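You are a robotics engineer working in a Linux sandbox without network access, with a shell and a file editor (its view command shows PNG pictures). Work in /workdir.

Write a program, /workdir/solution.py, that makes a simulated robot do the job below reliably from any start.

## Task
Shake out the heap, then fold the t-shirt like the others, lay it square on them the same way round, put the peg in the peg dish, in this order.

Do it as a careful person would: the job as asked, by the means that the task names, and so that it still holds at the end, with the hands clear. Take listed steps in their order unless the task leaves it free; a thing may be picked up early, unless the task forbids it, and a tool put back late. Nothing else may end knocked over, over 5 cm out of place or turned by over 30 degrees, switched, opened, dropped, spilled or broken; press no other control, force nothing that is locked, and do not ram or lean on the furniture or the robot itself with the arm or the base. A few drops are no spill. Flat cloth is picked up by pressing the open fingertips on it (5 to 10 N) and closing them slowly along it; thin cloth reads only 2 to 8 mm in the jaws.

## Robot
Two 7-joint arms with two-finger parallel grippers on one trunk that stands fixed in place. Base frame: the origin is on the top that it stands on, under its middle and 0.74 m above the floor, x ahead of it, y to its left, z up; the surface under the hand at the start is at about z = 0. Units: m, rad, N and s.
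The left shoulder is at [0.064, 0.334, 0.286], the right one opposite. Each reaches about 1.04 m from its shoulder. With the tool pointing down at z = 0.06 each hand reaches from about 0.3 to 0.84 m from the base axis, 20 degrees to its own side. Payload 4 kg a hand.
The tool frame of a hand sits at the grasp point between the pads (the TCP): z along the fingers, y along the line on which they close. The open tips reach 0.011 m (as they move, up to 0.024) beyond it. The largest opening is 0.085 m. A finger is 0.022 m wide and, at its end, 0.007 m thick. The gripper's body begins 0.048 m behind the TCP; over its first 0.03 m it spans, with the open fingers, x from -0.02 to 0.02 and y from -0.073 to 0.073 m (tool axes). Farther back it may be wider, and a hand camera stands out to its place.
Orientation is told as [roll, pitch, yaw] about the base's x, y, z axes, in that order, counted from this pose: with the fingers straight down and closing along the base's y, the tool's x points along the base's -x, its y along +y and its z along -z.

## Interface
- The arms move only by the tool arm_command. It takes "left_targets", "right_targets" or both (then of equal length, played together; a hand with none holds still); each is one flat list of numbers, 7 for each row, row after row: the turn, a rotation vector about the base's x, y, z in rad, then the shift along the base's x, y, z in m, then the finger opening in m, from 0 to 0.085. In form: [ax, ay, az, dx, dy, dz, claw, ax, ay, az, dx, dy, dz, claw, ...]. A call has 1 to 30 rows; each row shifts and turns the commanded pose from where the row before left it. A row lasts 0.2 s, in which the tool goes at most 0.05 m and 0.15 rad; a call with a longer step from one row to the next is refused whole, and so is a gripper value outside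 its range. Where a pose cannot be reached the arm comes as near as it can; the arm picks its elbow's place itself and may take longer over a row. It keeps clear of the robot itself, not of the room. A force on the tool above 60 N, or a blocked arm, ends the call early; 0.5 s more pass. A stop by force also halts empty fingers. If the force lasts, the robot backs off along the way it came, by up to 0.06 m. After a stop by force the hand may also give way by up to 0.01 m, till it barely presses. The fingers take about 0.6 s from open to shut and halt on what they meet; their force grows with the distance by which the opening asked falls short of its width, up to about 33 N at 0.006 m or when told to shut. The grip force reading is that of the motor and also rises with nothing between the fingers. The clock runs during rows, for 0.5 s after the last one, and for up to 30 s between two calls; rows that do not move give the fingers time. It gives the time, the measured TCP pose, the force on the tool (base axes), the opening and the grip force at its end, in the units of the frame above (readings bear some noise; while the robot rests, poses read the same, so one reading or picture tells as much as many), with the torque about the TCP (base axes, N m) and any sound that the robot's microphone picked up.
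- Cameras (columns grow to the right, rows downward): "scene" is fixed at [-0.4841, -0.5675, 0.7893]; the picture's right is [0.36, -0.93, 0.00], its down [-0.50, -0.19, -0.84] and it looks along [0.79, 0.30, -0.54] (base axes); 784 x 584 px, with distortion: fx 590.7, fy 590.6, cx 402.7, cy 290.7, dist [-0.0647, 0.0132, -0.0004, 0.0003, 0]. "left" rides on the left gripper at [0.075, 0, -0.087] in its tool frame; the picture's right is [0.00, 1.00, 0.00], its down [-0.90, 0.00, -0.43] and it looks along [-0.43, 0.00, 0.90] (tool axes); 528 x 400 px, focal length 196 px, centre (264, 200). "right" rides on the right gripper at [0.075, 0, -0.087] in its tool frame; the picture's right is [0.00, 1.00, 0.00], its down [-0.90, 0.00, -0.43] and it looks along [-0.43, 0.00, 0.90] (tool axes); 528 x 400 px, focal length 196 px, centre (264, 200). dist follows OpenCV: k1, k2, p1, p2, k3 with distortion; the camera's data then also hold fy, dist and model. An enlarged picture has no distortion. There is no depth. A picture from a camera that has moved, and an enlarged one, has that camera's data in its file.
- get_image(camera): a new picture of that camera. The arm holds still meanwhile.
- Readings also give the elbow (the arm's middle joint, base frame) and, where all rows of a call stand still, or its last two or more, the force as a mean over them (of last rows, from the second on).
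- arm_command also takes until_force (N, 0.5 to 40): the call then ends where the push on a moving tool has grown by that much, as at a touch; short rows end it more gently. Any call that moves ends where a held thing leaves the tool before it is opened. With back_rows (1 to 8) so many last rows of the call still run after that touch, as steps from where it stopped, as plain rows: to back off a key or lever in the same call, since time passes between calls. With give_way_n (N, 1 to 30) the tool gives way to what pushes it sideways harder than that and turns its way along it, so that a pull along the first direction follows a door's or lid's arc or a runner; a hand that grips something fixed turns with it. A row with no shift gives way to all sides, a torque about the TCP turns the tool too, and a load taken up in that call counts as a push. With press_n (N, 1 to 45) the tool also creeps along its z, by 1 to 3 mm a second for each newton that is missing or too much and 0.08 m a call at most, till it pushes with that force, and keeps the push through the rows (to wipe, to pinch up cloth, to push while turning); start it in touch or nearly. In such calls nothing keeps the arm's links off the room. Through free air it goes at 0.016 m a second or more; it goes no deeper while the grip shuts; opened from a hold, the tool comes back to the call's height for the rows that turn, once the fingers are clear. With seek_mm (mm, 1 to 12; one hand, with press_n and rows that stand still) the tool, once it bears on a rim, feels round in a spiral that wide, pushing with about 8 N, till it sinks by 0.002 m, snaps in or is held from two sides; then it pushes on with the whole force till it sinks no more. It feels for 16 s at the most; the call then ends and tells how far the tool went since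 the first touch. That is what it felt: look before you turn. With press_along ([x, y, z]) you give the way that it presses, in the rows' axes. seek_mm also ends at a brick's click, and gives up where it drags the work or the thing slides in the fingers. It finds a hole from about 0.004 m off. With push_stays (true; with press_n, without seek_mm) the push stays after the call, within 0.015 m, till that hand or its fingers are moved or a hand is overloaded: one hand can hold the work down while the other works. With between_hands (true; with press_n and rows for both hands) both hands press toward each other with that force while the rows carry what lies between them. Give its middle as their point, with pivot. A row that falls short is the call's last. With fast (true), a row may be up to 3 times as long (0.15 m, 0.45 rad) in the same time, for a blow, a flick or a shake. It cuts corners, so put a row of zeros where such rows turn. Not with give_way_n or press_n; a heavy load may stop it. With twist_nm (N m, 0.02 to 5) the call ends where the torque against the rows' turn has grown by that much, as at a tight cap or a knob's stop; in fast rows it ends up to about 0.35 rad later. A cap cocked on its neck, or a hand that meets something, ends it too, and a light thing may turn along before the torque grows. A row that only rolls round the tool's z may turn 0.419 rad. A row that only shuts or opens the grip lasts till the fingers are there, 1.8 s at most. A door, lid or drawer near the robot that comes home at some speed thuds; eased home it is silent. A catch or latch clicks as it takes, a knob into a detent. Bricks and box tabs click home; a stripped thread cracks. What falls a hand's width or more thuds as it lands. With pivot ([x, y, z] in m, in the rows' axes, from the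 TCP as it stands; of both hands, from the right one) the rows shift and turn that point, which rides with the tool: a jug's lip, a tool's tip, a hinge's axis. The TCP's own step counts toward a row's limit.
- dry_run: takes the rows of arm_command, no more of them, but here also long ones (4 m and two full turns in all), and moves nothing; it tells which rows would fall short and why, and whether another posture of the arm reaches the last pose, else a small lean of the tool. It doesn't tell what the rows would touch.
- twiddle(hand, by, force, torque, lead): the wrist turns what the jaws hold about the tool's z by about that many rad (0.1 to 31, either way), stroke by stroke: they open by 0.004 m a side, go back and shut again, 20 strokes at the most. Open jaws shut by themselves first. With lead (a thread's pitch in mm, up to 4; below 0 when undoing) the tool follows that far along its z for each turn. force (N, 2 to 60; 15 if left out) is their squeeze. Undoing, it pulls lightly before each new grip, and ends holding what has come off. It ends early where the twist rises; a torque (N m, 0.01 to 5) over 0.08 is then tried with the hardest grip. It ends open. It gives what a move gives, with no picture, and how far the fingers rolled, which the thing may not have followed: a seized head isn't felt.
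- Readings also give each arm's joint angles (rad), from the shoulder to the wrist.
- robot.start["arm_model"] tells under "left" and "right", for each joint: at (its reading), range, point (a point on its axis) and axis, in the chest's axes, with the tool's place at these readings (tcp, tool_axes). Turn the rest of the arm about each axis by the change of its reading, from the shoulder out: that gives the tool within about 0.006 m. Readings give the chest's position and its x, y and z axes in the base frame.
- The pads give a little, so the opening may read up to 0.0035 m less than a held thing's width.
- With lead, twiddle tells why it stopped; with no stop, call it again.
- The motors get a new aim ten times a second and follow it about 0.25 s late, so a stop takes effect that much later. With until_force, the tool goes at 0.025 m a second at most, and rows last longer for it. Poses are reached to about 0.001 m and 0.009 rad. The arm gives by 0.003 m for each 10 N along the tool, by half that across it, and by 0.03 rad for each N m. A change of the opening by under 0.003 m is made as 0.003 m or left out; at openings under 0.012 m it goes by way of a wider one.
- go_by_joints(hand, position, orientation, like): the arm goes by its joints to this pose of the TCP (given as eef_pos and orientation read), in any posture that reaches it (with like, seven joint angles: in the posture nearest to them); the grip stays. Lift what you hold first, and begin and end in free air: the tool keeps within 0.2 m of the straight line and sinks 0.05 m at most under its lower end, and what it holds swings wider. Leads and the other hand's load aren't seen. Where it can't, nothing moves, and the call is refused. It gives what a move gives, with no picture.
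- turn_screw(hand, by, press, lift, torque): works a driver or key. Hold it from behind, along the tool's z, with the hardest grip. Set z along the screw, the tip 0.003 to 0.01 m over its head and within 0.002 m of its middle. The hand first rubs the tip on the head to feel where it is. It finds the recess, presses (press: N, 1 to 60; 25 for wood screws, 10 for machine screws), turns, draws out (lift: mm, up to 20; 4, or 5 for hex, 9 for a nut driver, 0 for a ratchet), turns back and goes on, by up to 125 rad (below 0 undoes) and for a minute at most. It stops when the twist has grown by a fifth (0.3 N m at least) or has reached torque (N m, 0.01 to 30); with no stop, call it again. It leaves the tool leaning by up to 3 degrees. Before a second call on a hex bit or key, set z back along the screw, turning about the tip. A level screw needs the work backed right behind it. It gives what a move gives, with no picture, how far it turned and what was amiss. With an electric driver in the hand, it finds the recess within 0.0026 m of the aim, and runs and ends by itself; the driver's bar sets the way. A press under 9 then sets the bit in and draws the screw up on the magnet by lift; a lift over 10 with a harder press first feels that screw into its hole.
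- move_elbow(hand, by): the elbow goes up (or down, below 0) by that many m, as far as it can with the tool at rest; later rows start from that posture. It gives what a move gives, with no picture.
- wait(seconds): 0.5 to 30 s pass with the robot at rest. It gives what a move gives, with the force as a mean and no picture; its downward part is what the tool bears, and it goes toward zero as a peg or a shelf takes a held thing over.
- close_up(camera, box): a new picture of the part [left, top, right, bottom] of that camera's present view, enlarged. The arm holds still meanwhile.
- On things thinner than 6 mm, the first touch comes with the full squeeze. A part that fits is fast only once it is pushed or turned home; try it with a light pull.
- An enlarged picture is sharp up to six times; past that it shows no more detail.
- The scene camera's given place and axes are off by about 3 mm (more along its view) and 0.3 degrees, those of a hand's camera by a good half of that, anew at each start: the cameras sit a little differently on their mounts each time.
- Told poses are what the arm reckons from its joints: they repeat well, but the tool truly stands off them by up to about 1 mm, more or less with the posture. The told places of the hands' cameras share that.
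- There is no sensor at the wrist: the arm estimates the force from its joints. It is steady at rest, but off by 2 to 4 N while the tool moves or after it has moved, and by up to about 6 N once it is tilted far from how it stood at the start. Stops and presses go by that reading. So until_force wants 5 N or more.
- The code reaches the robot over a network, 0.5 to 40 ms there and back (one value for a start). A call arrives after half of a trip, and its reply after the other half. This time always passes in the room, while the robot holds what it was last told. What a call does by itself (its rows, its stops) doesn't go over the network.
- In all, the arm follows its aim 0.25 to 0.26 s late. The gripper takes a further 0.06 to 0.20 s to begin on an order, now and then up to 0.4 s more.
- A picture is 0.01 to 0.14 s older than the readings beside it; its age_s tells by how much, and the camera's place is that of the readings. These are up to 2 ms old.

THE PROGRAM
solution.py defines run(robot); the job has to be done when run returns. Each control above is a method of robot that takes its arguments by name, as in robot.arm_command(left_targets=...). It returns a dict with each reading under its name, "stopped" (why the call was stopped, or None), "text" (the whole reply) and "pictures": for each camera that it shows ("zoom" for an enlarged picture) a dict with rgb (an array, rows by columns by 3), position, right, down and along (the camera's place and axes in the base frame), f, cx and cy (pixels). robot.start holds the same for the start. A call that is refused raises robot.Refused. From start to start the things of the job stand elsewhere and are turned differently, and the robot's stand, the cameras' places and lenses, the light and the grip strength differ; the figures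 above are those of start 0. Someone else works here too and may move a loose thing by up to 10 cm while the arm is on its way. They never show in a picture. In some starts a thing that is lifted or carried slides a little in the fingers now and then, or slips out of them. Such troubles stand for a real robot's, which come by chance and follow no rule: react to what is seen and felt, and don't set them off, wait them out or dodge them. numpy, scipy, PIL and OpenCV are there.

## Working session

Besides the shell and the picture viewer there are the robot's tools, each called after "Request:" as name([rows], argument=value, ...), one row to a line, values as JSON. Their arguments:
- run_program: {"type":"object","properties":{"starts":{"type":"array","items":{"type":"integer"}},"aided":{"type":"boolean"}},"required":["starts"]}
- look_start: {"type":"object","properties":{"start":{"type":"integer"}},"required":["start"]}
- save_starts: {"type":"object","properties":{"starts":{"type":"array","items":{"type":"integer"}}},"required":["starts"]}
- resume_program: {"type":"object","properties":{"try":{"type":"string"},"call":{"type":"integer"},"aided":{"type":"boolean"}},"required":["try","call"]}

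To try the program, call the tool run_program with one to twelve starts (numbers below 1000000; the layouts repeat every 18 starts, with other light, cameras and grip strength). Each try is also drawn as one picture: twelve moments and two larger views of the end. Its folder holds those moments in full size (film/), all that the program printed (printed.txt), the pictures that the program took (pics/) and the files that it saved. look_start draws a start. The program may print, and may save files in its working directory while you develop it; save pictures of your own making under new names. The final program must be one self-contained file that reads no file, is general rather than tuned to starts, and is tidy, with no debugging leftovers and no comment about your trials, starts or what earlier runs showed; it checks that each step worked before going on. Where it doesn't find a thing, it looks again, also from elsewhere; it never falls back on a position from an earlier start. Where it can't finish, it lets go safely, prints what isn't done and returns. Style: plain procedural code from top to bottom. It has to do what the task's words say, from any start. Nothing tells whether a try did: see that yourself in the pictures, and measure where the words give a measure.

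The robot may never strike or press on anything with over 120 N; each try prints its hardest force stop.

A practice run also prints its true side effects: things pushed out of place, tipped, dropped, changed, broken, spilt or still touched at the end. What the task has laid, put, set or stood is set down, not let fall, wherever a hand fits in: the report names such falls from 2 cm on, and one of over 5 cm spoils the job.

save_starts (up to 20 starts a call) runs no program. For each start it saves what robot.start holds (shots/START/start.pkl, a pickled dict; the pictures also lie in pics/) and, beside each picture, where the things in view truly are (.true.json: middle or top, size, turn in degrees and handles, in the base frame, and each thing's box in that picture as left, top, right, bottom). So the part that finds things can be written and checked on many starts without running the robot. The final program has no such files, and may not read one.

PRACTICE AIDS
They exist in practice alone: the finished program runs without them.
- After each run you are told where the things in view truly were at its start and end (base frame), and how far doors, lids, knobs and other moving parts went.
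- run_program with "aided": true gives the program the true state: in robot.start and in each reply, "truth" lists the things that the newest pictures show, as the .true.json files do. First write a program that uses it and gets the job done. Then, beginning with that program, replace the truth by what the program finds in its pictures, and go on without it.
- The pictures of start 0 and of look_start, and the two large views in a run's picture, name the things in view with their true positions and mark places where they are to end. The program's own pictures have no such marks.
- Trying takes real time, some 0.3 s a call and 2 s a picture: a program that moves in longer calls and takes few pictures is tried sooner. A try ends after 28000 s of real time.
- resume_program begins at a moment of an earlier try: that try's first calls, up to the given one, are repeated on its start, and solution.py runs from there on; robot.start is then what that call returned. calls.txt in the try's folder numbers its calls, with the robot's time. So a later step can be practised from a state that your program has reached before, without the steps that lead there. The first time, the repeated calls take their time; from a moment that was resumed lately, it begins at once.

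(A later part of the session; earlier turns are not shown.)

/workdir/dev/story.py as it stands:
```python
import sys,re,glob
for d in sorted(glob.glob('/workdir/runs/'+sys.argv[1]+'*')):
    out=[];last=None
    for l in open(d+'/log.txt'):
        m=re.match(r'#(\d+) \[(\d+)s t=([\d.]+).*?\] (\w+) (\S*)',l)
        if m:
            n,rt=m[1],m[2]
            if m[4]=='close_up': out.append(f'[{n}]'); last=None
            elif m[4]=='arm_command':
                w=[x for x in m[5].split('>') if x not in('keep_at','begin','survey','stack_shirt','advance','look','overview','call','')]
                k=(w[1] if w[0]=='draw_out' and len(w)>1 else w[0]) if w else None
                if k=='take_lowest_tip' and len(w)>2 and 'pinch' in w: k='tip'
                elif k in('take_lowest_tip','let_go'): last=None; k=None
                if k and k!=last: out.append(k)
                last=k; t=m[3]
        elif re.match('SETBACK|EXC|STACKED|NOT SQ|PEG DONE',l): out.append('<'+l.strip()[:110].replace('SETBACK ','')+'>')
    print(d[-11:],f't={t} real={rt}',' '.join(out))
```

```bash
cd /workdir && cat src/b_vision.py
```

```text
# ---------------------------------------------------------------- pictures
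# Plans are pictures redrawn as seen from straight above: columns run along x, rows along y.

CELL = 0.002
PLAN_ORIGIN = np.array([-0.25, -1.0])
PLAN_SIZE = (550, 800)
PLAN_X, PLAN_Y = np.meshgrid(*(PLAN_ORIGIN[k] + CELL * np.arange(PLAN_SIZE[k]) for k in (0, 1)))


def camera_matrix(picture):
    right, down, along = (np.array(picture[key]) for key in ('right', 'down', 'along'))
    return np.array([picture['f'] * right + (picture['cx'] - 0.5) * along,
                     picture['f'] * down + (picture['cy'] - 0.5) * along, along])


def project(picture, points):
    pixels = (np.asarray(points) - picture['position']) @ camera_matrix(picture).T
    return pixels[..., :2] / np.maximum(pixels[..., 2:], 1e-3)


def table_grey(picture):
    pixels = picture['rgb'][::6, ::6].reshape(-1, 3).astype(np.float32)
    greys = pixels[(pixels.min(1) > 50) & (np.ptp(pixels, axis=1) < 0.27 * pixels.max(1))]
    return np.median(greys, axis=0) if len(greys) > 100 else np.full(3, 130, np.float32)


def plan_view(picture, z):
    cells = np.array([[CELL, 0, 0], [0, CELL, 0], np.r_[PLAN_ORIGIN, z] - picture['position']]).T
    warp = camera_matrix(picture) @ cells
    rgb = cv2.GaussianBlur(picture['rgb'] * (130 / picture.get('grey', table_grey(picture))), (0, 0), 0.7)
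    rgb = cv2.warpPerspective(rgb, warp, PLAN_SIZE, flags=cv2.INTER_LINEAR | cv2.WARP_INVERSE_MAP)
    rgb[warp[2, 0] * np.arange(PLAN_SIZE[0]) + warp[2, 1] * np.arange(PLAN_SIZE[1])[:, None] + warp[2, 2] < 0.01] = 0
    return rgb


def photograph(hand):
    return state['robot'].get_image(camera=hand)['pictures'][hand]


def enlarge(hand, picture, points):
    """A sharper picture of the part of the view that holds the points of the table."""
    pixels = project(picture, np.c_[points, np.zeros(len(points))])
    size = np.array(picture['rgb'].shape[1::-1])
    half = size * np.clip(((np.ptp(pixels, axis=0) + 24) / size).max(), 0.18, 1) / 2
    middle = np.clip((pixels.min(0) + pixels.max(0)) / 2, half, size - half)
    box = np.r_[middle - half, middle + half].round().astype(int).tolist()
    return dict(state['robot'].close_up(camera=hand, box=box)['pictures']['zoom'], grey=table_grey(picture))


def colour_mask(rgb, colour):
    red, green, blue = cv2.split(rgb)
    total = red + green + blue + 30
    if colour == 'blue':
        return (blue - red > 0.1 * total) & (blue > green)
    if colour == 'green':
        return (green - red > 0.08 * total) & (green > blue)
    if colour == 'red':
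        return (red - green > 0.13 * total) & (green - blue < 0.08 * total)
    return (green - blue > 0.1 * total) & (red > green)


def grown(mask, cells):
    return cv2.dilate(mask.astype(np.uint8), np.ones((2 * cells + 1,) * 2, np.uint8)) > 0


def largest_blob(mask):
    """The largest patch of a mask, with its holes filled."""
    mask = cv2.morphologyEx(mask.astype(np.uint8), cv2.MORPH_OPEN, np.ones((3, 3), np.uint8))
    outlines = cv2.findContours(mask, cv2.RETR_EXTERNAL, cv2.CHAIN_APPROX_NONE)[0]
    blob = np.zeros_like(mask)
    if outlines:
        cv2.drawContours(blob, [max(outlines, key=cv2.contourArea)], -1, 1, -1)
    return blob > 0


def points_of(mask):
    return np.c_[PLAN_X[mask], PLAN_Y[mask]]


def box_of(points):
    """Middle, long axis, length and width of the smallest rectangle round the points."""
    corners = cv2.boxPoints(cv2.minAreaRect((1000 * points).astype(np.float32))).astype(float) / 1000
    long, short = sorted((corners[1] - corners[0], corners[2] - corners[1]), key=np.linalg.norm, reverse=True)
    return corners.mean(0), unit(long), np.linalg.norm(long), np.linalg.norm(short)


def end_of(cloth, direction, radius=0.045):
    """The middle of the cloth that lies farthest in a direction."""
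    return cloth[np.linalg.norm(cloth - cloth[np.argmax(cloth @ direction)], axis=1) < radius].mean(0)


def outline_of(mask):
    """The border of a patch, anticlockwise, with a point every cell's width."""
    border = max(cv2.findContours(mask.astype(np.uint8), cv2.RETR_EXTERNAL, cv2.CHAIN_APPROX_NONE)[0], key=len)
    border = gaussian_filter1d(border[::-1, 0] * CELL + PLAN_ORIGIN, 1.5, axis=0, mode='wrap')
    run = np.r_[0, np.cumsum(np.linalg.norm(np.diff(border, axis=0), axis=1))]
    return np.stack([np.interp(np.arange(0, run[-1], CELL), run, column) for column in border.T], 1)


def turns_of(border, steps):
    """How much a border turns outward within so many steps either way."""
    before, after = border - np.roll(border, steps, 0), np.roll(border, -steps, 0) - border
    return np.arctan2(before[:, 0] * after[:, 1] - before[:, 1] * after[:, 0], (before * after).sum(1))


def corners_of(border, steps, least):
    turn = turns_of(border, steps)
    return np.flatnonzero((turn > least) & (turn >= maximum_filter1d(turn, 2 * steps + 1, mode='wrap')))


def find_room_corner(picture):
    """Where the green mat of the next bench meets the back wall; the shelf and the side wall are reckoned from it."""
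    mat = points_of(largest_blob(colour_mask(plan_view(picture, 0), 'green')))
    if len(mat) < 500:
        return None
    edge = np.percentile(mat[:, 1], 0.5) - 0.005
    return np.array([mat[mat[:, 1] < edge + 0.025, 0].max(), edge])


# ---------------------------------------------------------------- reading the shirt
# Places on the shirt are [down, sideways] from the middle between the two tips of its collar.

SHIRT_LENGTH, COLLAR_HALF, BODY_HALF, SLEEVE_REACH = 0.68, 0.073, 0.238, 0.355
FOLDED_HALF, FOLDED_LENGTH, PILE_TOP = 0.14, 0.36, 0.043
SHOULDER_LINE, HEM_LINE, INSET = 0.158, 0.148, 0.014


def on_table(collar, places):
    middle, down = collar
    return middle + np.asarray(places) @ np.array([down, across(down)])


def on_shirt(collar, points):
    middle, down = collar
    return (points - middle) @ np.array([down, across(down)]).T


def find_collar(border):
    """The shallow arc between two sharp tips: its middle and the way down the shirt, or None."""
    best, collar = 1.15, None
    tips, sharp, wide = corners_of(border, 6, 0.5), turns_of(border, 6), turns_of(border, 22)
    for first in tips:
        for last in tips:
            steps = (last - first) % len(border)
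            width = np.linalg.norm(border[last] - border[first])
            if not (60 < steps < 100 and width > 0.11):
                continue
            guess = (border[first] + border[last]) / 2, across(unit(border[last] - border[first]))
            down, sideways = on_shirt(guess, np.roll(border, -first, 0)[:steps + 1]).T
            arc = 1 - (2 * sideways / width) ** 2
            depth = down @ arc / (arc @ arc)
            excess = [np.std(down - depth * arc) / 0.005, abs(steps * CELL - 0.154) / 0.02, 1 - depth / 0.014,
                      (0.95 - sharp[[first, last]].min()) / 0.35, (wide[[first, last]].max() - 1.2) / 0.3]
            misfit = np.linalg.norm(np.maximum(excess, 0))
            if misfit < best:
                best, collar = misfit, guess
    return collar


def find_half_collar(border):
    """The collar, told from one sharp tip with the arc on one side and the straight shoulder on the other; or None."""
    best, collar = 1, None
    sharp, wide = turns_of(border, 6), turns_of(border, 22)
    for tip in corners_of(border, 6, 0.9):
        for side in (1, -1):
            walk = np.roll((border - border[tip])[::side], -tip if side > 0 else tip + 1, 0)
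            along = unit(walk[65] - walk[14])
            ahead, inward = (walk @ np.array([along, side * across(along)]).T).T
            near, far = np.arctan2(inward[[-10, -30]], -ahead[[-10, -30]])
            excess = [np.ptp(inward[14:65]) / 0.006, (inward[14] - 0.0065) / 0.006, (near - 0.93) / 0.4,
                      (wide[tip] - 0.9) / 0.55, max(far - near + 0.15, 0) / 0.2, max(1.2 - sharp[tip], 0) / 0.35]
            if np.linalg.norm(excess) < best:
                best, down = np.linalg.norm(excess), 0.3 * along + 0.954 * side * across(along)
                collar = border[tip] + side * COLLAR_HALF * across(down), down
    return collar


def neckline_depth(picture, collar, side):
    """How much darker than its surroundings the seam of the front neckline is on one side."""
    blue = cv2.GaussianBlur(picture['rgb'][..., 2].astype(np.float32), (0, 0), 0.6)
    share, depths = np.linspace(0.35, 0.8, 40), []
    for drop in np.arange(0.08, 0.126, 0.005):
        sideways = side * (0.088 * share + np.arange(-0.02, 0.0205, 0.001)[:, None])
        points = on_table(collar, np.dstack([drop * (1 - share ** 2) + 0 * sideways, sideways]))
        pixels = project(picture, np.dstack([points, 0 * sideways + 0.005])).astype(np.float32)
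        levels = np.log(cv2.remap(blue, pixels[..., 0], pixels[..., 1], cv2.INTER_LINEAR) + 1)
        depths.append(np.percentile((levels[:-12] + levels[12:]) / 2 - levels[6:-6], 25, axis=1).max())
    return max(depths)


def find_hem_corner(border, collar):
    """The corner of the hem on the side nearer the robot, as an index into the border; or None."""
    best, found = 1, None
    for index in corners_of(border, 12, 0.8):
        down, sideways = on_shirt(collar, border[index])
        longer = np.hypot(down, sideways) - np.hypot(SHIRT_LENGTH, BODY_HALF)
        askew = np.arctan2(-sideways, down) - np.arctan2(BODY_HALF, SHIRT_LENGTH)
        misfit = np.hypot((longer + 0.03) / 0.085, (askew - 0.05) / 0.28)
        if misfit < best:
            best, found = misfit, index
    return found


def square_hem(border, collar, index):
    """Where the line to pinch meets a hem that lies flat and single from its corner, or None."""
    hem = np.roll(border, -index, 0)
    seam = hem[::-1]
    along_hem, along_seam = unit(hem[80] - hem[10]), unit(seam[120] - seam[10])
    crooked = np.abs((hem[10:80] - hem[10]) @ across(along_hem)).max()
    if crooked > 0.012 or abs(along_hem @ along_seam) > 0.22 or along_seam @ collar[1] > -0.97:
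        return None
    inward = np.abs((hem[:80] - seam[25:120].mean(0)) @ across(along_seam))
    return hem[np.argmin(np.abs(inward - BODY_HALF + HEM_LINE))] + INSET * along_seam


def along_shoulder(border, collar, side, distance):
    """Just inside the upper edge of a shoulder or sleeve, so far from the tip of the collar."""
    tip = np.argmin(np.linalg.norm(border - on_table(collar, [0, side * COLLAR_HALF]), axis=1))
    edge = np.roll(border, side * round(distance / CELL) - tip, 0)
    return edge[0] + INSET * across(unit(edge[8] - edge[-8]))


def loose_corners(border, cloth):
    """Spots just inside the corners of the cloth, the near and square ones first, and whether each is square."""
    found = []
    for index in corners_of(border, 22, 1.15):
        walk = np.roll(border, -index, 0) - border[index]
        crooked = max(np.abs(leg @ across(unit(leg[-1]))).max() for leg in (walk[:95], walk[:-95:-1]))
        misfit = crooked / 0.02 + abs(unit(walk[95]) @ unit(walk[-95]))
        spot = cloth[np.linalg.norm(cloth - border[index], axis=1) < 0.045].mean(0)
        found.append((min(misfit, 1.6) + 4 * spot[0], spot, misfit < 1.2))
    return [entry[1:] for entry in sorted(found, key=lambda entry: entry[0])]


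def folded_shape(border, collar):
    """For a shirt with both sides folded in: its axis and length, and how far it is off a neat band."""
    down, sideways = on_shirt(collar, border).T
    length = np.percentile(down[np.abs(sideways) < 0.1], 90)
    edges = [(down > 0.08) & (down < length - 0.04) & (side * sideways > 0) for side in (1, -1)]
    if length < 0.25 or min(edge.sum() for edge in edges) < 40:
        return collar, length, 1
    slope, offset = np.mean([np.polyfit(down[edge], sideways[edge], 1) for edge in edges], 0)
    axis = on_table(collar, [0, offset]), unit(collar[1] + slope * across(collar[1]))
    down, sideways = on_shirt(axis, border).T
    flaw = max(np.abs(np.abs(sideways[edges[0] | edges[1]]) - FOLDED_HALF).max(), abs(offset), -down.min())
    return axis, np.median(down[(np.abs(sideways) < 0.11) & (down > 0.15)]), flaw


def edges_at(axis, border, down):
    """How far sideways the two edges of a folded shirt lie, so far down from its collar."""
    places = on_shirt(axis, border)
    sideways = places[np.abs(places[:, 0] - down) < 0.015, 1]
    return np.array([sideways.min(), sideways.max()])


def stack_mask(picture, z):
    """The patch of cloth on the tray."""
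    return largest_blob(colour_mask(plan_view(picture, z), 'blue') & (PLAN_Y < SHOULDER['right'][1] - 0.04))


def find_logo(picture, z, mask):
    logo = points_of(largest_blob(colour_mask(plan_view(picture, z), 'yellow') & grown(mask, 8)))
    return logo.mean(0) if len(logo) > 150 else None


def find_pile(picture):
    """The folded shirts beside the right arm: their axis and length. The logo tells which way they lie."""
    mask = stack_mask(picture, PILE_TOP - 0.008)
    logo = find_logo(picture, PILE_TOP, mask)
    if mask.sum() * CELL ** 2 < 0.06 or logo is None:
        raise Setback('the pile is not in sight')
    state['tray'] = points_of(mask).max(0) + [0.025, 0.028]
    middle, down, length, _ = box_of(points_of(mask))
    down = down * np.sign((logo - middle) @ across(down))
    return (middle - down * length / 2, down), length


def find_peg_and_dish(picture):
    """The boxes round the red peg and the yellow dish; None for one that is not seen whole."""
    boxes = []
    for colour, z, least, most in (('red', 0.012, 0.06, 0.1), ('yellow', 0.028, 0.11, 0.16)):
        points = points_of(largest_blob(colour_mask(plan_view(picture, z), colour) & (PLAN_Y < work_middle())))
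        box = box_of(points) if len(points) > 100 else None
        boxes.append(box if box and least < box[2] < most else None)
    return boxes


def lies_in(peg, dish):
    ends = on_shirt(dish[:2], on_table(peg[:2], [[-peg[2] / 2, 0], [peg[2] / 2, 0]]))
    return (np.abs(ends) < np.array(dish[2:]) / 2).all()
```

```bash
cd /workdir && cat src/c_unfold.py src/d_fold.py
```

```text
# ---------------------------------------------------------------- handling cloth

def shelf_edge():
    return state['corner'][1] - 0.255


def work_middle():
    """The y of the middle of the free table between the shelf and the tray."""
    return state['corner'][1] - 0.58


def parked(hand):
    if hand == 'left':
        return to([0.19, min(shelf_edge() - 0.11, 0.12), 0.38], yaw=2.0, lean=(-0.25, 0.2), grip=OPEN, firm=STEADY)
    return to([0.3, -0.6, 0.4], yaw=2.4, grip=OPEN, firm=STEADY)


def settle_left_elbow():
    """Swing the elbow of the parked left arm back to the side away from the shelf, if it has drifted."""
    least = 1.35 if state['corner'][0] < 0.71 else 0.3
    if not least < state['reply']['left_joint angles'][0] < 2.15:
        take_posture('left', parked('left'), [1.74, 0.26, 0.97, 1.49, -0.24, 1.83, 0.36])


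def on_tray(x, y, margin=0.0):
    return (x < state['tray'][0] + margin) & (y < state['tray'][1] + margin)


def beside_shelf(point):
    """Where a hand can come down or go up on its way to or from a point of the table."""
    return [point[0], min(point[1], shelf_edge() - 0.1)]


def shirt_mask(picture, z=0.005):
    wall, edge = state['corner']
    rgb = plan_view(picture, z)
    cloth = colour_mask(rgb, 'blue') | grown(colour_mask(rgb, 'yellow'), 1) & (PLAN_Y > state['tray'][1])
    return largest_blob(cloth & ~on_tray(PLAN_X - 0.02, PLAN_Y) & (PLAN_Y < edge) & (PLAN_X > wall - 0.8))


def rising(hand):
    x, y, z = state[hand][:3]
    return to(beside_shelf([x, y]), z=max(z, 0.16), lean=None)


def overview():
    """Look down on the free table with the right hand's camera."""
    view = to([0.33, work_middle(), 0.5], yaw=np.pi, lean=(0.14, 0), grip=OPEN, firm=AIMED)
    move(left=[rising('left'), parked('left')], right=[rising('right'), view], speed=0.7)
    settle_left_elbow()
    if abs(state['reply']['right_joint angles'][0] - 0.3) > 1.3:
        take_posture('right', view, [0.65, 0.05, 0, 1.25, 0, 1.8, -0.62])
    return photograph('right')


def tip_reach(opening):
    """How far the fingertips stand beyond the TCP."""
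    return 0.0571 * np.sqrt(1 - ((opening / 2 - 0.005) / 0.0571) ** 2) - 0.0328


def pinch(spots, opening=0.06, floor=0.0, leans=None):
    """Press the open fingertips on flat cloth and close them slowly along it. spots: hand -> (point, yaw)."""
    points = {}
    for hand, (point, yaw) in spots.items():
        tips = point + np.outer([-1, 1], [-np.sin(yaw), np.cos(yaw)]) * opening / 2
        if floor < PILE_TOP and on_tray(*tips.T, 0.015).any():
            raise Setback('the spot to pinch lies too near the tray')
        lean, firmness = (leans[hand], AIMED) if leans else ((0, 0), STEADY)
        points[hand] = [to(beside_shelf(point), z=floor + 0.15, yaw=yaw, lean=lean, grip=opening, firm=firmness),
                        to(point, z=floor + 0.06, lean=lean, firm=PINCH), to(z=floor + 0.035, lean=lean, firm=PINCH)]
    paths = extend(route(speed=[0.7, 0.4, 0.15], **points), np.zeros((3, 3)))
    for path in paths.values():
        lean = np.linalg.norm(path[-1, 3:5])
        path[-3:, 2] = floor + tip_reach(opening) * np.cos(lean) + 0.011 * np.sin(lean) + np.array([0.004, 0, 0])
    play(paths)
    grips = np.r_[np.arange(opening - 0.012, 0.011, -0.012), 0, 0, 0, 0]
    rises = np.diff(tip_reach(np.r_[opening, opening, grips[:-1]]))
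    rises[-4:] = [0.0006, -0.0012, 0.0012, 0.0012]
    paths = extend(staying(*spots), np.outer(rises, [0, 0, 1]), grips)
    try:
        play(paths)
    except Setback:  # the robot may take the easing of the fingertips for a lost grip
        reached = max(state['reply'][hand + '_grip_width'] for hand in spots)
        play({hand: path[path[:, 6] < reached] for hand, path in paths.items()})
    check_holds(*spots)


def let_go(*hands):
    paths = extend(staying(*hands), np.outer([0.001, 0.001, 0.001], [0, 0, 1]), 0.05)
    for hand, path in paths.items():
        back = turn_of(path[-1]).apply([0, 0, 0.025])[0]
        paths[hand] = extend({hand: path}, [back, back])[hand]
    play(paths)


def shaken(paths, times=2):
    return extend(paths, np.outer([0, -0.09] + [0.09, -0.09] * times + [0.05, 0.04, 0], [0, 0, 1]))


def take_heap():
    """Take the crumpled shirt by its top with the right hand."""
    for height in (0.095, 0.05, 0):
        cloth = points_of(shirt_mask(overview(), 0.05))
        if len(cloth) < 1000:
            raise Setback('the shirt is not in sight')
        point = cloth[np.argmin(np.linalg.norm(cloth - cloth.mean(0), axis=1))]
        yaw = jaw_yaw('right', point, across(point - SHOULDER['right'][:2]))
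        if height == 0:
            return pinch({'right': (point, yaw)})
        paths = route(right=[to(point, z=0.2, yaw=yaw, firm=STEADY), to(z=height, firm=PINCH)], speed=[0.7, 0.3])
        play(extend(paths, np.outer([0, 0.001, 0.001, 0.001, 0.001], [0, 0, 1]), [OPEN, 0, 0, 0, 0]))
        if holds('right'):
            return


def take_lowest_tip(hand, longest):
    """Shake the shirt from one hand, trail its lowest end on the table and pinch that with the other hand.

    Returns the length of the cloth between the two grips."""
    free, side, middle = OTHER[hand], 1 if hand == 'left' else -1, work_middle()
    start = np.array([0.47, middle - 0.13 * side])
    end = np.array([0.27, middle + 0.22]) if hand == 'left' else np.array([0.36, middle - 0.27])
    way = unit(end - start)
    yaw = heading(start - SHOULDER[hand][:2]) + np.pi
    halfway = (np.array(beside_shelf(state[hand])) + start) / 2
    waypoints = {hand: [rising(hand), to(halfway, z=0.45, yaw=yaw), to(start, z=longest + 0.1)],
                 free: [rising(free), parked(free), parked(free)]}
    paths = route(speed=0.55, **waypoints)
    shake = shaken({hand: paths[hand]})[hand]
    play({hand: shake, free: extend(paths, np.zeros((len(shake) - len(paths[free]), 3)))[free]})
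    check_holds(hand)
    if free == 'left':
        settle_left_elbow()
    low = longest - np.linalg.norm(end - start)
    view = start + 0.05 * way + 0.1 * unit(SHOULDER[free][:2] - start)
    outward = unit(view - SHOULDER[free][:2])
    view = to(view, z=0.36, yaw=heading(outward) + np.pi, lean=0.3 * outward, firm=STEADY)
    waypoints = {hand: [to(z=longest), to((start + end) / 2, z=(longest + low) / 2), to(end, z=low, firm=(1, 1, 2))],
                 free: [parked(free), parked(free), view]}
    move(speed=[0.25, 0.35, 0.35], **waypoints)
    while True:
        cloth = points_of(shirt_mask(photograph(free)))
        behind = (end - cloth) @ way
        if len(cloth) > 200 and behind.max() > 0.13:
            break
        if state[hand][2] < 0.1:
            raise Setback('no end of the shirt trails on the table')
        end = end + 0.06 * way
        move(speed=0.3, **{hand: [to(end, z=max(state[hand][2] - 0.17, 0.06), lean=None, firm=STEADY)]})
    tip = end_of(cloth, -way)
    length = state[hand][2] + np.linalg.norm(tip - end)
    pinch({free: (tip, jaw_yaw(free, tip, across(way)))})
    return length


def carry(span, stations, speed, raised=(0, 0)):
    """Poses that take the edge held between the hands, kept along y, through stations of the left hand.

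    Off the table, each hand may be raised by its own amount."""
    turned = state['right'][5] + np.pi / 2 - heading(state['left'] - state['right'])
    yaws = {'left': np.pi / 2, 'right': np.pi / 2 if turned < np.pi + 0.4 else 1.5 * np.pi}
    waypoints = {}
    for hand, offset, extra in zip(HANDS, (0, span), raised):
        waypoints[hand] = []
        for x, y, z in stations:
            z += extra * (z > 0.035)
            x = max(x, np.interp(z, [0.4, 0.6], [0.18, 0.33])) if hand == 'right' else x
            waypoints[hand].append(to([x, y - offset, z], yaw=yaws[hand], firm=LOOSE if z > 0.1 else STEADY))
        if state['left'][2] < 0.1:
            waypoints[hand].insert(0, rising(hand))
    return route(speed=speed, **waypoints)


def lay_out(span, depth, raised=(0, 0)):
    """Shake the shirt stretched between the hands and draw it out over the table, away from the robot."""
    far = min(state['corner'][0] - 0.08, 0.61)
    near = max(far - depth - 0.02, 0.14)
    tucked = max(depth + near - far, 0)
    high = shelf_edge() - (0.02 if not raised[0] and depth > 0.45 else 0.04)
    low = max(work_middle() - 0.28 + span, high)
    hanging = [(0.26, high - 0.04, depth * 0.7 + 0.1), (near + tucked + 0.01, high, depth + 0.1)]
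    play(shaken(carry(span, hanging, 0.45, raised), 1))
    check_holds(*HANDS)
    top = near + depth - tucked
    stations = [(near + tucked, high, depth + 0.01), (near, high, depth - tucked), (top - 0.2, high, 0.2),
                (far - 0.02, (low + 2 * high) / 3, 0.04), (far, low, 0.03)]
    play(carry(span, stations, 0.3, raised))
    check_holds(*HANDS)
    let_go(*HANDS)


def draw_out(hand, longest):
    """Change hands to the lowest tip till the grips lie far apart, then lay the shirt out between them."""
    for attempt in range(4):
        length = take_lowest_tip(hand, longest)
        if longest > 0.7 and length > 0.66:
            break
        let_go(hand)
        hand, longest = OTHER[hand], 0.78
    lay_out(min(length - 0.04, 0.69), 0.37)


def pinch_pair(first, second, opening=0.06):
    """Pinch two spots, the jaws travelling across the line between them; returns the hand at the first."""
    hands = HANDS if first[1] > second[1] else HANDS[::-1]
    pinch({hand: (spot, jaw_yaw(hand, spot, across(first - second))) for hand, spot in zip(hands, (first, second))},
          opening)
    return hands[0]


def lay_open(spot, other, span, beyond):
    """Lift the shirt by two spots of one side and lay it out again, which turns it over.

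    If the first spot lies beyond the fold line, its hand is raised by as much, so that the shirt hangs square."""
    first = pinch_pair(spot, other)
    raised = [(BODY_HALF - FOLDED_HALF) * (beyond and hand == first) for hand in HANDS]
    lay_out(span, FOLDED_HALF + SLEEVE_REACH, raised)


def hang_again(hand, spot):
    pinch({hand: (spot, jaw_yaw(hand, spot, across(spot - SHOULDER[hand][:2])))})
    draw_out(hand, 0.78)
# ---------------------------------------------------------------- folding and stacking

CARRY_YAW = {'left': np.pi / 2 + 0.15, 'right': np.pi / 2}
GRIP_DOWN, GRIP_SPAN = 0.068, 0.228


def sweep_off(way, hands=HANDS):
    """Open the jaws a little and sweep the pinched tufts flat before leaving them."""
    shifts = np.c_[np.outer([0.01, 0.04, 0.04], way), [0.003, 0.017, 0.05]]
    paths = route(speed=[0.018, 0.085, 0.17],
                  **{hand: [to(state[hand][:3] + shift, lean=None, firm=(2, 1, 4)) for shift in shifts] for hand in hands})
    for path in paths.values():
        path[:, 6] = 0.03
    play(paths)


def fold_sides(shoulder, hem):
    """Hang the shirt from one fold line and lay it down in a zigzag, so that both sides go under it."""
    pinch_pair(shoulder, hem, 0.05)
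    span = np.linalg.norm(shoulder - hem)
    width, depth = 2 * FOLDED_HALF, FOLDED_HALF + SLEEVE_REACH
    far, y = min(state['corner'][0] - 0.085, 0.6), shelf_edge() - 0.03
    start = far - (depth - width)
    raised, early = [((0, -0.035), 0), ((0.025, -0.035), 0), ((0.02, -0.035), 0.1)][START % 3]
    play(shaken(carry(span, [(start - 0.08 - early, y - 0.02, 0.35), (start - 0.04 - early, y - 0.01, depth + 0.08)], 0.35), 0))
    check_holds(*HANDS)
    stations = [(start - 0.03 - early, y - 0.01, depth + 0.03), (start + 0.065, y - 0.005, depth - 0.065),
                (far - 0.02, y, width + 0.02), (far - 0.02, y, width - 0.01)]
    play(carry(span, stations, 0.25, raised))
    stations = [(far - 0.15, y, 0.205), (far - 0.24, y + 0.01, 0.105), (far - width + 0.005, y + 0.02, 0.032)]
    play(carry(span, stations, 0.25))
    check_holds(*HANDS)
    sweep_off([-1, 0])


def fold_in_half(axis, length, border):
    """Lift the band by the line of its last fold and carry that over the hem, which rolls the lower half under."""
    line = length / 2 + 0.014
    sides = dict(zip(HANDS, edges_at(axis, border, line) + [INSET, -INSET]))
    pinch({hand: (on_table(axis, [line, sides[hand]]), heading(axis[1]) + 1.5 * np.pi) for hand in HANDS}, 0.05)
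    stations = [(0.26, 0.14), (0.06, 0.205), (0.26, 0.215), (0.43, 0.17), (0.56, 0.08), (0.615, 0.04)]
    move(speed=0.3, **{hand: [to(on_table(axis, [down, sides[hand]]), z=z, firm=(0.6, 1, 4)) for down, z in stations]
                       for hand in HANDS})
    check_holds(*HANDS)
    sweep_off(axis[1])


def by_fingertips(paths):
    """Shift poses so that the pinched cloth, not the TCP, follows them where the hands lean."""
    return {hand: path + np.c_[turn_of(path).apply([0, 0, 0.016]) - [0, 0, 0.016], np.zeros((len(path), 4))]
            for hand, path in paths.items()}


def abreast(stations, speed, leans, firm=(1, 1, 2)):
    """Poses that take the line between the hands through stations: its middle and the way that it faces."""
    return by_fingertips(route(speed=speed, **{
        hand: [to([x - side * np.sin(angle), y + side * np.cos(angle), z],
                  yaw=angle + CARRY_YAW[hand], lean=lean, firm=firm) for x, y, z, angle in stations]
        for hand, side, lean in zip(HANDS, (GRIP_SPAN / 2, -GRIP_SPAN / 2), leans)}))


def lift_folded(axis):
    """Take the folded shirt by its shoulders and the hem under them, and turn it to face the robot."""
    facing = heading(-axis[1])
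    spots = {hand: (on_table(axis, [GRIP_DOWN, side * GRIP_SPAN / 2]), facing + CARRY_YAW[hand])
             for hand, side in zip(HANDS, (-1, 1))}
    pinch(spots, 0.065, 0.002, leans={'left': (0.4, 0.06), 'right': (0, 0)})
    x, y = on_table(axis, [GRIP_DOWN, 0])
    stations = [(x, y - 0.04, 0.16, facing), (x - 0.01, y - 0.12, 0.3, 1.2), (0.42, y - 0.2, 0.38, 0.6)]
    play(abreast(stations, 0.3, [(0.3, -0.2), (0.1, 0)]))
    check_holds(*HANDS)


def lay_on_pile(pile):
    """Swing the hanging shirt back over the pile, let it down there and draw it forward, past its place."""
    facing = heading(-pile[1])
    rear = pile[0][0] - np.interp(pile[0][1], [-0.65, -0.57], [0.09, 0.15])

    def stations(places):
        return [(*on_table(pile, [down, 0]), z, facing) for down, z in places]

    leans = [(-0.3, -1.15), (0, -0.1)]
    play(abreast([(0.36, pile[0][1] + 0.14, 0.38, 0)] + stations([(rear - 0.16, 0.38), (rear, 0.38)]), 0.3, leans))
    check_holds(*HANDS)
    places = [(rear - 0.16, 0.38), (rear - 0.16, 0.38), (rear, 0.38), (rear, 0.33), (rear - 0.03, 0.22), (rear - 0.07, 0.16)]
    play(abreast(stations(places), [0.4, 1, 0.4, 1, 1, 1], [state[hand][3:5] for hand in HANDS], (0.5, 1, 2)))
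    play(abreast(stations([(0.02, PILE_TOP + 0.052)]), 0.15, [(0.07, -0.45), (0, 0)]))
    sweep_off(-pile[1])


def drag_on_pile(point, shift):
    """Pinch the edge of the shirt that lies on the pile and draw the shirt along by it."""
    way = unit(shift)
    pinch({'right': (point, jaw_yaw('right', point, way, 2.2))}, 0.05, PILE_TOP + 0.002)
    move(right=[to(z=state['right'][2] + 0.008, lean=None, firm=PINCH), to(point + shift, lean=None, firm=(2, 1, 4))], speed=0.1)
    sweep_off(way, ['right'])
```

```bash
cd /workdir && cat src/f_job.py dev/hook.py dev/main2.py
```

```text
# ---------------------------------------------------------------- the job

FLAW, PEG_GRIP = 0.035, 0.028


def look():
    """A picture of the shirt on the table and the shirt's patch in its plan."""
    picture = overview()
    cloth = points_of(shirt_mask(picture))
    if len(cloth) < 1000:
        raise Setback('the shirt is not in sight')
    picture = enlarge('right', picture, cloth)
    if state['reply']['t'] > DEV.get('until', 9999): raise Stop('NOT SQ TIME')
    return picture, shirt_mask(picture)


def advance():
    """Look at the shirt and do the next thing that it needs. Once it is folded, returns its axis, length and logo."""
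    picture, mask = look()
    border, cloth = outline_of(mask), points_of(mask)
    collar = (find_collar(border) or find_half_collar(border)) if state['setbacks'] < 3 else None
    log('SEE area', round(len(cloth) * CELL ** 2, 3), 'collar', collar)
    if collar and collar[1][1] < -0.35:
        logo = find_logo(picture, 0.022, mask)
        axis, length, flaw = folded_shape(border, collar)
        log('SEE logo', logo is not None and on_shirt(axis, logo), 'shape', axis, length, flaw)
        if flaw < 0.08:
            log('SEE band', [edges_at(axis, border, a * length) for a in (0.12, 0.3, 0.5, 0.7, 0.88)], on_shirt(axis, collar[0]))
        if logo is not None and flaw < FLAW and abs(length - FOLDED_LENGTH) < FLAW:
            return axis, length, on_shirt(axis, logo)
        if logo is not None and flaw < FLAW and abs(length - SHIRT_LENGTH) < FLAW:
            return fold_in_half(axis, length, border)
        corner = find_hem_corner(border, collar)
        if corner is not None:
            unfolded = on_shirt(collar, border)[:, 1].min() < -0.2
            shoulder = along_shoulder(border, collar, -1, 0.093 if unfolded else 0.04)
            hem = square_hem(border, collar, corner) if unfolded else None
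            log('SEE corner', on_shirt(collar, border[corner]), 'shoulder', shoulder, 'hem', hem, 'neck', neckline_depth(picture, collar, -1))
            if hem is None:
                near = cloth[np.linalg.norm(cloth - border[corner], axis=1) < 0.06]
                return lay_open(end_of(near, unit(collar[1] - across(collar[1])), 0.035), shoulder, 0.6, unfolded)
            if logo is not None or neckline_depth(picture, collar, -1) > 0.01:
                return fold_sides(shoulder, hem)
            return lay_open(hem, shoulder, np.linalg.norm(hem - shoulder), False)
    if collar and collar[1][1] > 0.35:
        return hang_again('left', along_shoulder(border, collar, 1, 0.28))
    corners = [(spot, square) for spot, square in loose_corners(border, cloth) if not on_tray(*spot, 0.05)]
    if len(cloth) * CELL ** 2 < 0.06 or not corners:
        take_heap()
        return draw_out('right', 0.58)
    spot, square = corners[state['setbacks'] % len(corners)]
    return hang_again('left' if spot[1] > work_middle() + (0.17 if square else -0.1) else 'right', spot)


def put_down():
    """Lay whatever the hands still hold on the table and open them."""
    holding = [hand for hand in HANDS if holds(hand) and state[hand][2] > 0.11]
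    if len(holding) == 2 and state['left'][1] > state['right'][1] + 0.4:
        span = np.linalg.norm(state['left'][:2] - state['right'][:2])
        y = work_middle() + min(span / 2, 0.28)
        play(carry(span, [(0.3, y, 0.45), (0.5, y, 0.05)], 0.35))
    elif holding:
        hand, free = holding[-1], OTHER[holding[-1]]
        points = [to(z=0.45, lean=None), to([0.33, work_middle()], z=0.55), to([0.48, work_middle()], z=0.045, firm=STEADY)]
        if len(holding) == 2:
            let_go(free)
        move(**{hand: points, free: [rising(free), parked(free), parked(free)]})
    let_go(*HANDS)


def view_tray(ahead=0.0):
    """Look down on the tray, or on what stands ahead of it, with the right hand's camera."""
    wall, edge = state['corner']
    view = to([wall - 0.62 + ahead, edge - 1.08, 0.42], yaw=np.pi, lean=(0.1, 0), grip=OPEN, firm=AIMED)
    move(left=[rising('left'), parked('left')], right=[rising('right'), view], speed=0.7)
    return photograph('right')


def square_on_pile(pile, pile_length, length, logo):
    """Draw the shirt back to its place, which rolls its collar out; tells whether it lies square on the pile."""
    front = (pile_length - length) / 2
    for attempt in range(4):
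        picture = view_tray()
        mask = stack_mask(picture, PILE_TOP + 0.01)
        seen = find_logo(picture, PILE_TOP + 0.022, mask)
        enlarge('right', picture, points_of(mask))
        if seen is None:
            return False
        off = on_shirt(pile, seen) - logo - [front, 0]
        down, sideways = on_shirt(pile, outline_of(mask)).T
        beyond = max(np.abs(sideways).max() - FOLDED_HALF, down.max() - pile_length, -down.min())
        log('SEE placed', off, 'extent', down.min(), down.max() - pile_length, sideways.min(), sideways.max())
        if np.abs(off).max() < 0.014 and beyond < 0.025:
            return True
        if np.abs(sideways).max() > FOLDED_HALF + 0.07 or np.abs(off).max() < 0.008:
            return False
        if abs(off[0]) > abs(off[1]):
            spot = np.array([front + (length - 0.015 if off[0] < 0 else 0.04) + off[0], off[1]])
            if off[0] < 0:
                spot[1] = edges_at(pile, outline_of(mask), spot[0] - 0.03).sum()
            shift = np.array([-off[0] - 0.005 * np.sign(-off[0]), -spot[1]])
        else:
            spot, shift = off + [pile_length / 2, (0.02 - FOLDED_HALF) * np.sign(off[1])], -off
        log('SEE drag', spot, shift)
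        drag_on_pile(on_table(pile, spot), on_table(pile, shift) - pile[0])
    return False


def take_off_pile():
    """Bring a shirt that lies badly on the pile back to the table."""
    cloth = points_of(stack_mask(view_tray(), PILE_TOP))
    if len(cloth) < 1000:
        raise Setback('the pile is not in sight')
    pinch({'right': (cloth.mean(0), 2.2)}, 0.07, PILE_TOP)
    move(right=[to(z=0.3), to(cloth.mean(0) + [0.1, 0], z=0.65)], speed=0.3)
    put_down()


def stack_shirt():
    """One step toward the folded shirt on the pile; tells whether it is there."""
    if not advance():
        return False
    pile, pile_length = find_pile(view_tray())
    log('PILE', pile, pile_length)
    folded = advance()
    if not folded:
        return False
    lift_folded(folded[0])
    lay_on_pile(pile)
    if square_on_pile(pile, pile_length, *folded[1:]):
        return True
    raise Stop('NOT SQUARE')
    take_off_pile()


def put_peg_away():
    """Take the peg across its width and set it down along the middle of the dish; tells whether it lies there."""
    peg, dish = find_peg_and_dish(view_tray(0.26))
    if peg is None or dish is None:
        raise Setback('the peg or its dish is not in sight')
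    if lies_in(peg, dish):
        return True
    yaw = jaw_yaw('right', peg[0], across(peg[1]))
    for attempt in range(4):
        move(right=[to(peg[0], z=0.12, yaw=yaw, grip=0.05, firm=AIMED)])
        aimed, (peg, _) = peg[0], find_peg_and_dish(photograph('right'))
        if peg is None:
            raise Setback('the peg is not in sight')
        yaw = jaw_yaw('right', peg[0], across(peg[1]), yaw)
        if np.linalg.norm(peg[0] - aimed) < 0.02:
            break
    paths = route(right=[to(peg[0], z=0.07, yaw=yaw, firm=FIXED), to(z=PEG_GRIP, firm=FIXED)], speed=[0.3, 0.15])
    play(extend(paths, np.zeros((5, 3)), [0.05, 0.02, 0, 0, 0]))
    yaw = jaw_yaw('right', dish[0], across(dish[1]))
    move(right=[to(z=0.12, firm=AIMED), to(dish[0], yaw=yaw, firm=AIMED)], speed=0.3)
    log('SEE peg', peg, 'dish', dish, state['reply']['right_grip_width'])
    if state['reply']['right_grip_width'] < 0.007:
        raise Setback('the peg is not in the jaws')
    dish = find_peg_and_dish(photograph('right'))[1] or dish
    paths = route(right=[to(dish[0], z=0.07, firm=FIXED), to(z=PEG_GRIP + 0.005, firm=FIXED)], speed=[0.3, 0.1])
    play(extend(paths, np.outer([0, 0, 0, 0, 0.03, 0.05], [0, 0, 1]), [0, 0.03, 0.03, 0.03, 0.03, 0.03]))


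def survey():
    """Find the corner of the room, from which the shelf and the walls are reckoned, and the pile on its tray."""
    corner = find_room_corner(state['robot'].start['pictures']['left'])
    yaw = np.pi / 2 + 0.4 * (state['setbacks'] % 3)
    move(left=[to([0.36, 0.0, 0.36], yaw=yaw, firm=AIMED)], right=[to([0.36, -0.5, 0.36], yaw=2.2, firm=STEADY)], speed=0.7)
    if corner is None:
        corner = find_room_corner(photograph('left'))
    if corner is None:
        raise Setback('the corner of the room is not in sight')
    state['corner'] = corner
    return find_pile(view_tray(0.08 * (state['setbacks'] % 3)))


def keep_at(step, tries):
    """Repeat a step till it reports success, letting go after each setback."""
    state['setbacks'] = 0
    for attempt in range(tries):
        try:
            if state['setbacks']:
                put_down()
            if step():
                return True
            state['setbacks'] = 0
        except (Setback, state['robot'].Refused) as trouble:
            print('SETBACK', trouble)
            state['setbacks'] += 1
    return False


def begin(robot):
    state.update(robot=robot, corner=np.array([0.63, 0.42]))
    for hand in HANDS:
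        state[hand] = np.array([0, 0, 0, 0, 0, 1.0, OPEN])
    take_reading(robot.start)
    return keep_at(survey, 4)
# ---- development harness
import time, pickle, os, re, sys, traceback
np.set_printoptions(precision=3, suppress=True, linewidth=220)
DEV = dict(n=0, t0=time.time(), cpu=time.process_time())
START = int(re.findall(r'start(\d+)', os.getcwd())[0]) if re.findall(r'start(\d+)', os.getcwd()) else -1
def log(*a):
    with open('log.txt', 'a') as f: f.write(' '.join(str(x) for x in a) + '\n')
def where():
    return '>'.join(f.name for f in traceback.extract_stack() if (f.name in globals() or f.name == 'call') and f.name not in ('where', 'run', 'main', 'play', 'move'))
class Spy:
    def __init__(self, robot): self.robot = robot; self.start = robot.start; self.Refused = robot.Refused
    def __getattr__(self, name):
        def call(**kw):
            cpu = time.process_time() - DEV['cpu']
            r = getattr(self.robot, name)(**kw); DEV['n'] += 1; n = DEV['n']
            head = f"#{n} [{time.time()-DEV['t0']:.0f}s t={r.get('t', 0):.1f} cpu={cpu:.2f}] {name} {where()[:-5]}"
            T = next((t for t in r.get('truth') or [] if isinstance(t, dict) and 'lies_open' in t), None)
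            if name in ('get_image', 'close_up'):
                log(head, *(['\n     T', {k: v for k, v in T.items() if k not in ('box', 'name', 'corners')}] if T else []))
                p = r['pictures']['zoom' if name == 'close_up' else kw['camera']]
                pickle.dump(dict(p, truth=T, corner=state['corner'], poses={h: state[h].copy() for h in HANDS}), open(f"p{n:03d}_{('x>x>'+where()).split('>')[-3]}_{kw['camera']}{'z' if name == 'close_up' else ''}.pkl", 'wb'))
            elif 'left_eef_pos' in r:
                hs = [h for h in HANDS if h + '_targets' in kw or kw.get('hand') == h]
                rows = len(kw.get(hs[0] + '_targets', [])) // 7 if hs else 0
                log(head, f"rows={rows} stop={r['stopped']}", *[f"\n     {h[0]} {np.array(r[h+'_eef_pos'])} o={Rotation.from_euler('xyz', r[h+'_orientation']).apply([0,0,-1])[:2].round(2)} F={r[h+'_wrist_force']} w={r[h+'_grip_width']} f={r[h+'_finger_force']} q={np.round(r[h+'_joint angles'], 2)}" for h in hs])
                for k, v in r.items():
                    if k not in ('stopped', 'text', 't', 'truth', 'pictures') and not k.startswith(('left_', 'right_', 'chest')) and 'allow a turn' not in k: log('     !!', k, v)
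            pickle.dump({k: v for k, v in state.items() if k not in ('robot', 'reply')}, open(f's{n:03d}.st', 'wb'))
            DEV['cpu'] = time.process_time()
            if name == 'arm_command' and DEV.get('snap') and re.search(DEV['snap'], where()):
                DEV['n'] += 1; p = self.robot.get_image(camera='scene')['pictures']['scene']
                cv2.imwrite(f"q{n:03d}_{where().split('>')[-2]}.jpg", p['rgb'][..., ::-1])
                pickle.dump({k: v for k, v in state.items() if k not in ('robot', 'reply')}, open(f's{n+1:03d}.st', 'wb'))
            return r
        return call
def restore(robot, folder, n):
    state.update(pickle.load(open(f'/workdir/runs/{folder}/s{n:03d}.st', 'rb')), robot=robot); DEV['n'] = n
    r = robot.start if 'left_joint angles' in robot.start else robot.wait(seconds=0.5)
    take_reading(r)
print = log
def take_reading(reply, inner=take_reading):
    inner(reply)
    pickle.dump({k: v for k, v in state.items() if k not in ('robot', 'reply')}, open(f"s{DEV['n']:03d}.st", 'wb'))
class Stop(Exception): pass
def run(robot):
    try: main(Spy(robot))
    except Exception: log('EXC', traceback.format_exc())
class Stop(Exception): pass
def main(robot):
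    DEV['until'] = 270
    DEV['snap'] = 'fold_sides$|fold_sides>call|lay_on_pile>call|lift_folded>call'
    begin(robot)
    try:
        if keep_at(stack_shirt, 25): log('STACKED')
    except Stop as e:
        log(str(e))
        if 'TIME' in str(e): return
    if keep_at(put_peg_away, 5): log('PEG DONE')
```

```bash
cd /workdir && cat dev/big.py; python dev/story.py 027 | cut -c1-260; python dev/big.py 0.0016 3 027 55#98 62#102 63#77 69#83 70#77 71#101
```

```text
exec(open('/workdir/dev/ev.py').read())
# big.py res cols run start#n ...
res,cols=float(sys.argv[1]),int(sys.argv[2]); ims=[]
for a in sys.argv[4:]:
    s,n=a.split('#'); f=glob.glob(f'/workdir/runs/{sys.argv[3]}_start{s}/p{int(n):03d}*')[0]
    p=load(f); state['corner']=p['corner']; state['tray']=p['corner']-[0.36,0.925]; m=shirt_mask(p); b=outline_of(m); c=find_collar(b) or find_half_collar(b)
    q=points_of(m); lo,hi=q.min(0)-0.02,q.max(0)+0.02
    im=top(p,0.005,(lo[0],hi[0]),(lo[1],hi[1]),res,grid=False); im=np.clip((im.astype(float)-np.median(top(p,0.005,*[(v-0.05,v+0.05) for v in q.mean(0)],0.002,False),axis=(0,1)))*2.2+[70,100,140],0,255).astype('u1')
    cv2.putText(im,a,(2,12),0,0.45,(255,0,0)); T=p.get('truth'); px=lambda x:(int((hi[1]-x[1])/res),int((hi[0]-x[0])/res))
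    if T:
        for k,x in zip('HHSSN',list(T['own_corners'])+[T['neck']]): cv2.putText(im,k,(px(x)[0]-3,px(x)[1]+3),0,0.35,(255,60,255))
    ims.append(im)
    if c:
        cv2.line(im,px(c[0]),px(c[0]+0.06*c[1]),(0,255,0)); ax,L,fl=folded_shape(b,c)
        if fl<0.08: print(a,f'L={L:.3f} flaw={fl:.3f} off={on_shirt(ax,c[0])[1]:.3f}',' '.join('%.0f/%.0f'%tuple(1000*edges_at(ax,b,a*L)) for a in (0.12,0.3,0.5,0.7,0.88)),'top',T and T['top_z'])
sheet(ims,cols,'/workdir/v/a.png')
027_start54 t=282.2 real=4054 view_tray [6] take_heap tip tip lay_out [26] lay_open [34] hang_again [47] lay_open [55] hang_again [68] hang_again [81] hang_again [94] lay_open [102] <NOT SQ TIME>
027_start55 t=271.7 real=4429 view_tray [6] take_heap tip tip tip lay_out [32] lay_open [40] hang_again [53] lay_open [62] lay_open [70] lay_open [78] lay_open [86] fold_sides [98] fold_in_half [105] <NOT SQ TIME>
027_start56 t=302.4 real=4580 view_tray [6] take_heap tip tip lay_out [27] lay_open [35] hang_again [48] lay_open [56] hang_again [69] lay_open [77] hang_again [90] lay_open [98] hang_again [111] <NOT SQ TIME>
027_start57 t=279.9 real=4312 view_tray [6] take_heap tip tip lay_out [26] hang_again [39] hang_again [52] hang_again [66] hang_again [79] hang_again [92] lay_open [100] <NOT SQ TIME>
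027_start59 t=271.0 real=4095 view_tray [6] take_heap tip tip lay_out [27] lay_open [35] hang_again <stopped in row 11 (right hand): the held thing left the tool; the commanded pose is now the measured o> put_down [46] take_heap tip tip lay_out [66] hang_again
027_start60 t=286.1 real=4371 view_tray [6] take_heap tip tip lay_out [26] lay_open [34] hang_again [47] hang_again [60] hang_again [73] hang_again [86] hang_again [99] <NOT SQ TIME>
027_start62 t=285.9 real=4222 view_tray [6] take_heap tip tip lay_out [26] hang_again [39] hang_again [53] hang_again [66] lay_open [74] lay_open [82] lay_open [90] fold_sides [102] <NOT SQ TIME>
027_start63 t=311.7 real=4390 view_tray [7] take_heap tip tip lay_out [28] hang_again [41] hang_again [56] lay_open [65] fold_sides [77] fold_in_half [84] view_tray [89] lift_folded lay_on_pile square_on_pile [103] square_on_pile [110] square_on_pile [117] <ST
027_start64 t=302.9 real=4488 view_tray [7] take_heap tip tip lay_out [28] hang_again [42] hang_again [56] hang_again [69] lay_open [78] hang_again [92] hang_again [105] <NOT SQ TIME>
027_start69 t=307.7 real=4459 view_tray [6] take_heap tip tip lay_out [26] hang_again [39] lay_open [47] lay_open [55] lay_open [63] lay_open [71] fold_sides [83] fold_in_half [90] view_tray [95] lift_folded lay_on_pile square_on_pile [109] square_on_pile [116
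027_start70 t=265.6 real=3685 view_tray [6] take_heap tip tip lay_out [27] hang_again [41] lay_open <a hand fell short> put_down [46] lay_open [55] lay_open [64] fold_sides [77] fold_in_half [84] view_tray [89] lift_folded lay_on_pile square_on_pile [103] <NOT
027_start71 t=284.0 real=4452 view_tray [7] take_heap tip tip lay_out [27] hang_again [41] hang_again [56] hang_again [70] lay_open [79] lay_open [88] fold_sides [101] fold_in_half [108] <NOT SQ TIME>
55#98 L=0.660 flaw=0.017 off=-0.016 -157/127 -133/136 -133/141 -130/132 -128/126 top 0.032
62#102 L=0.663 flaw=0.023 off=-0.008 -159/133 -137/137 -132/138 -126/127 -124/122 top 0.032
63#77 L=0.657 flaw=0.020 off=-0.007 -155/128 -138/135 -125/134 -123/134 -141/124 top 0.032
69#83 L=0.669 flaw=0.032 off=-0.001 -147/121 -134/130 -117/133 -115/124 -123/111 top 0.037
70#77 L=0.662 flaw=0.014 off=-0.009 -159/140 -143/147 -137/140 -135/131 -135/139 top 0.033
71#101 L=0.667 flaw=0.021 off=0.020 -136/132 -124/124 -125/131 -132/132 -143/135 top 0.033
```

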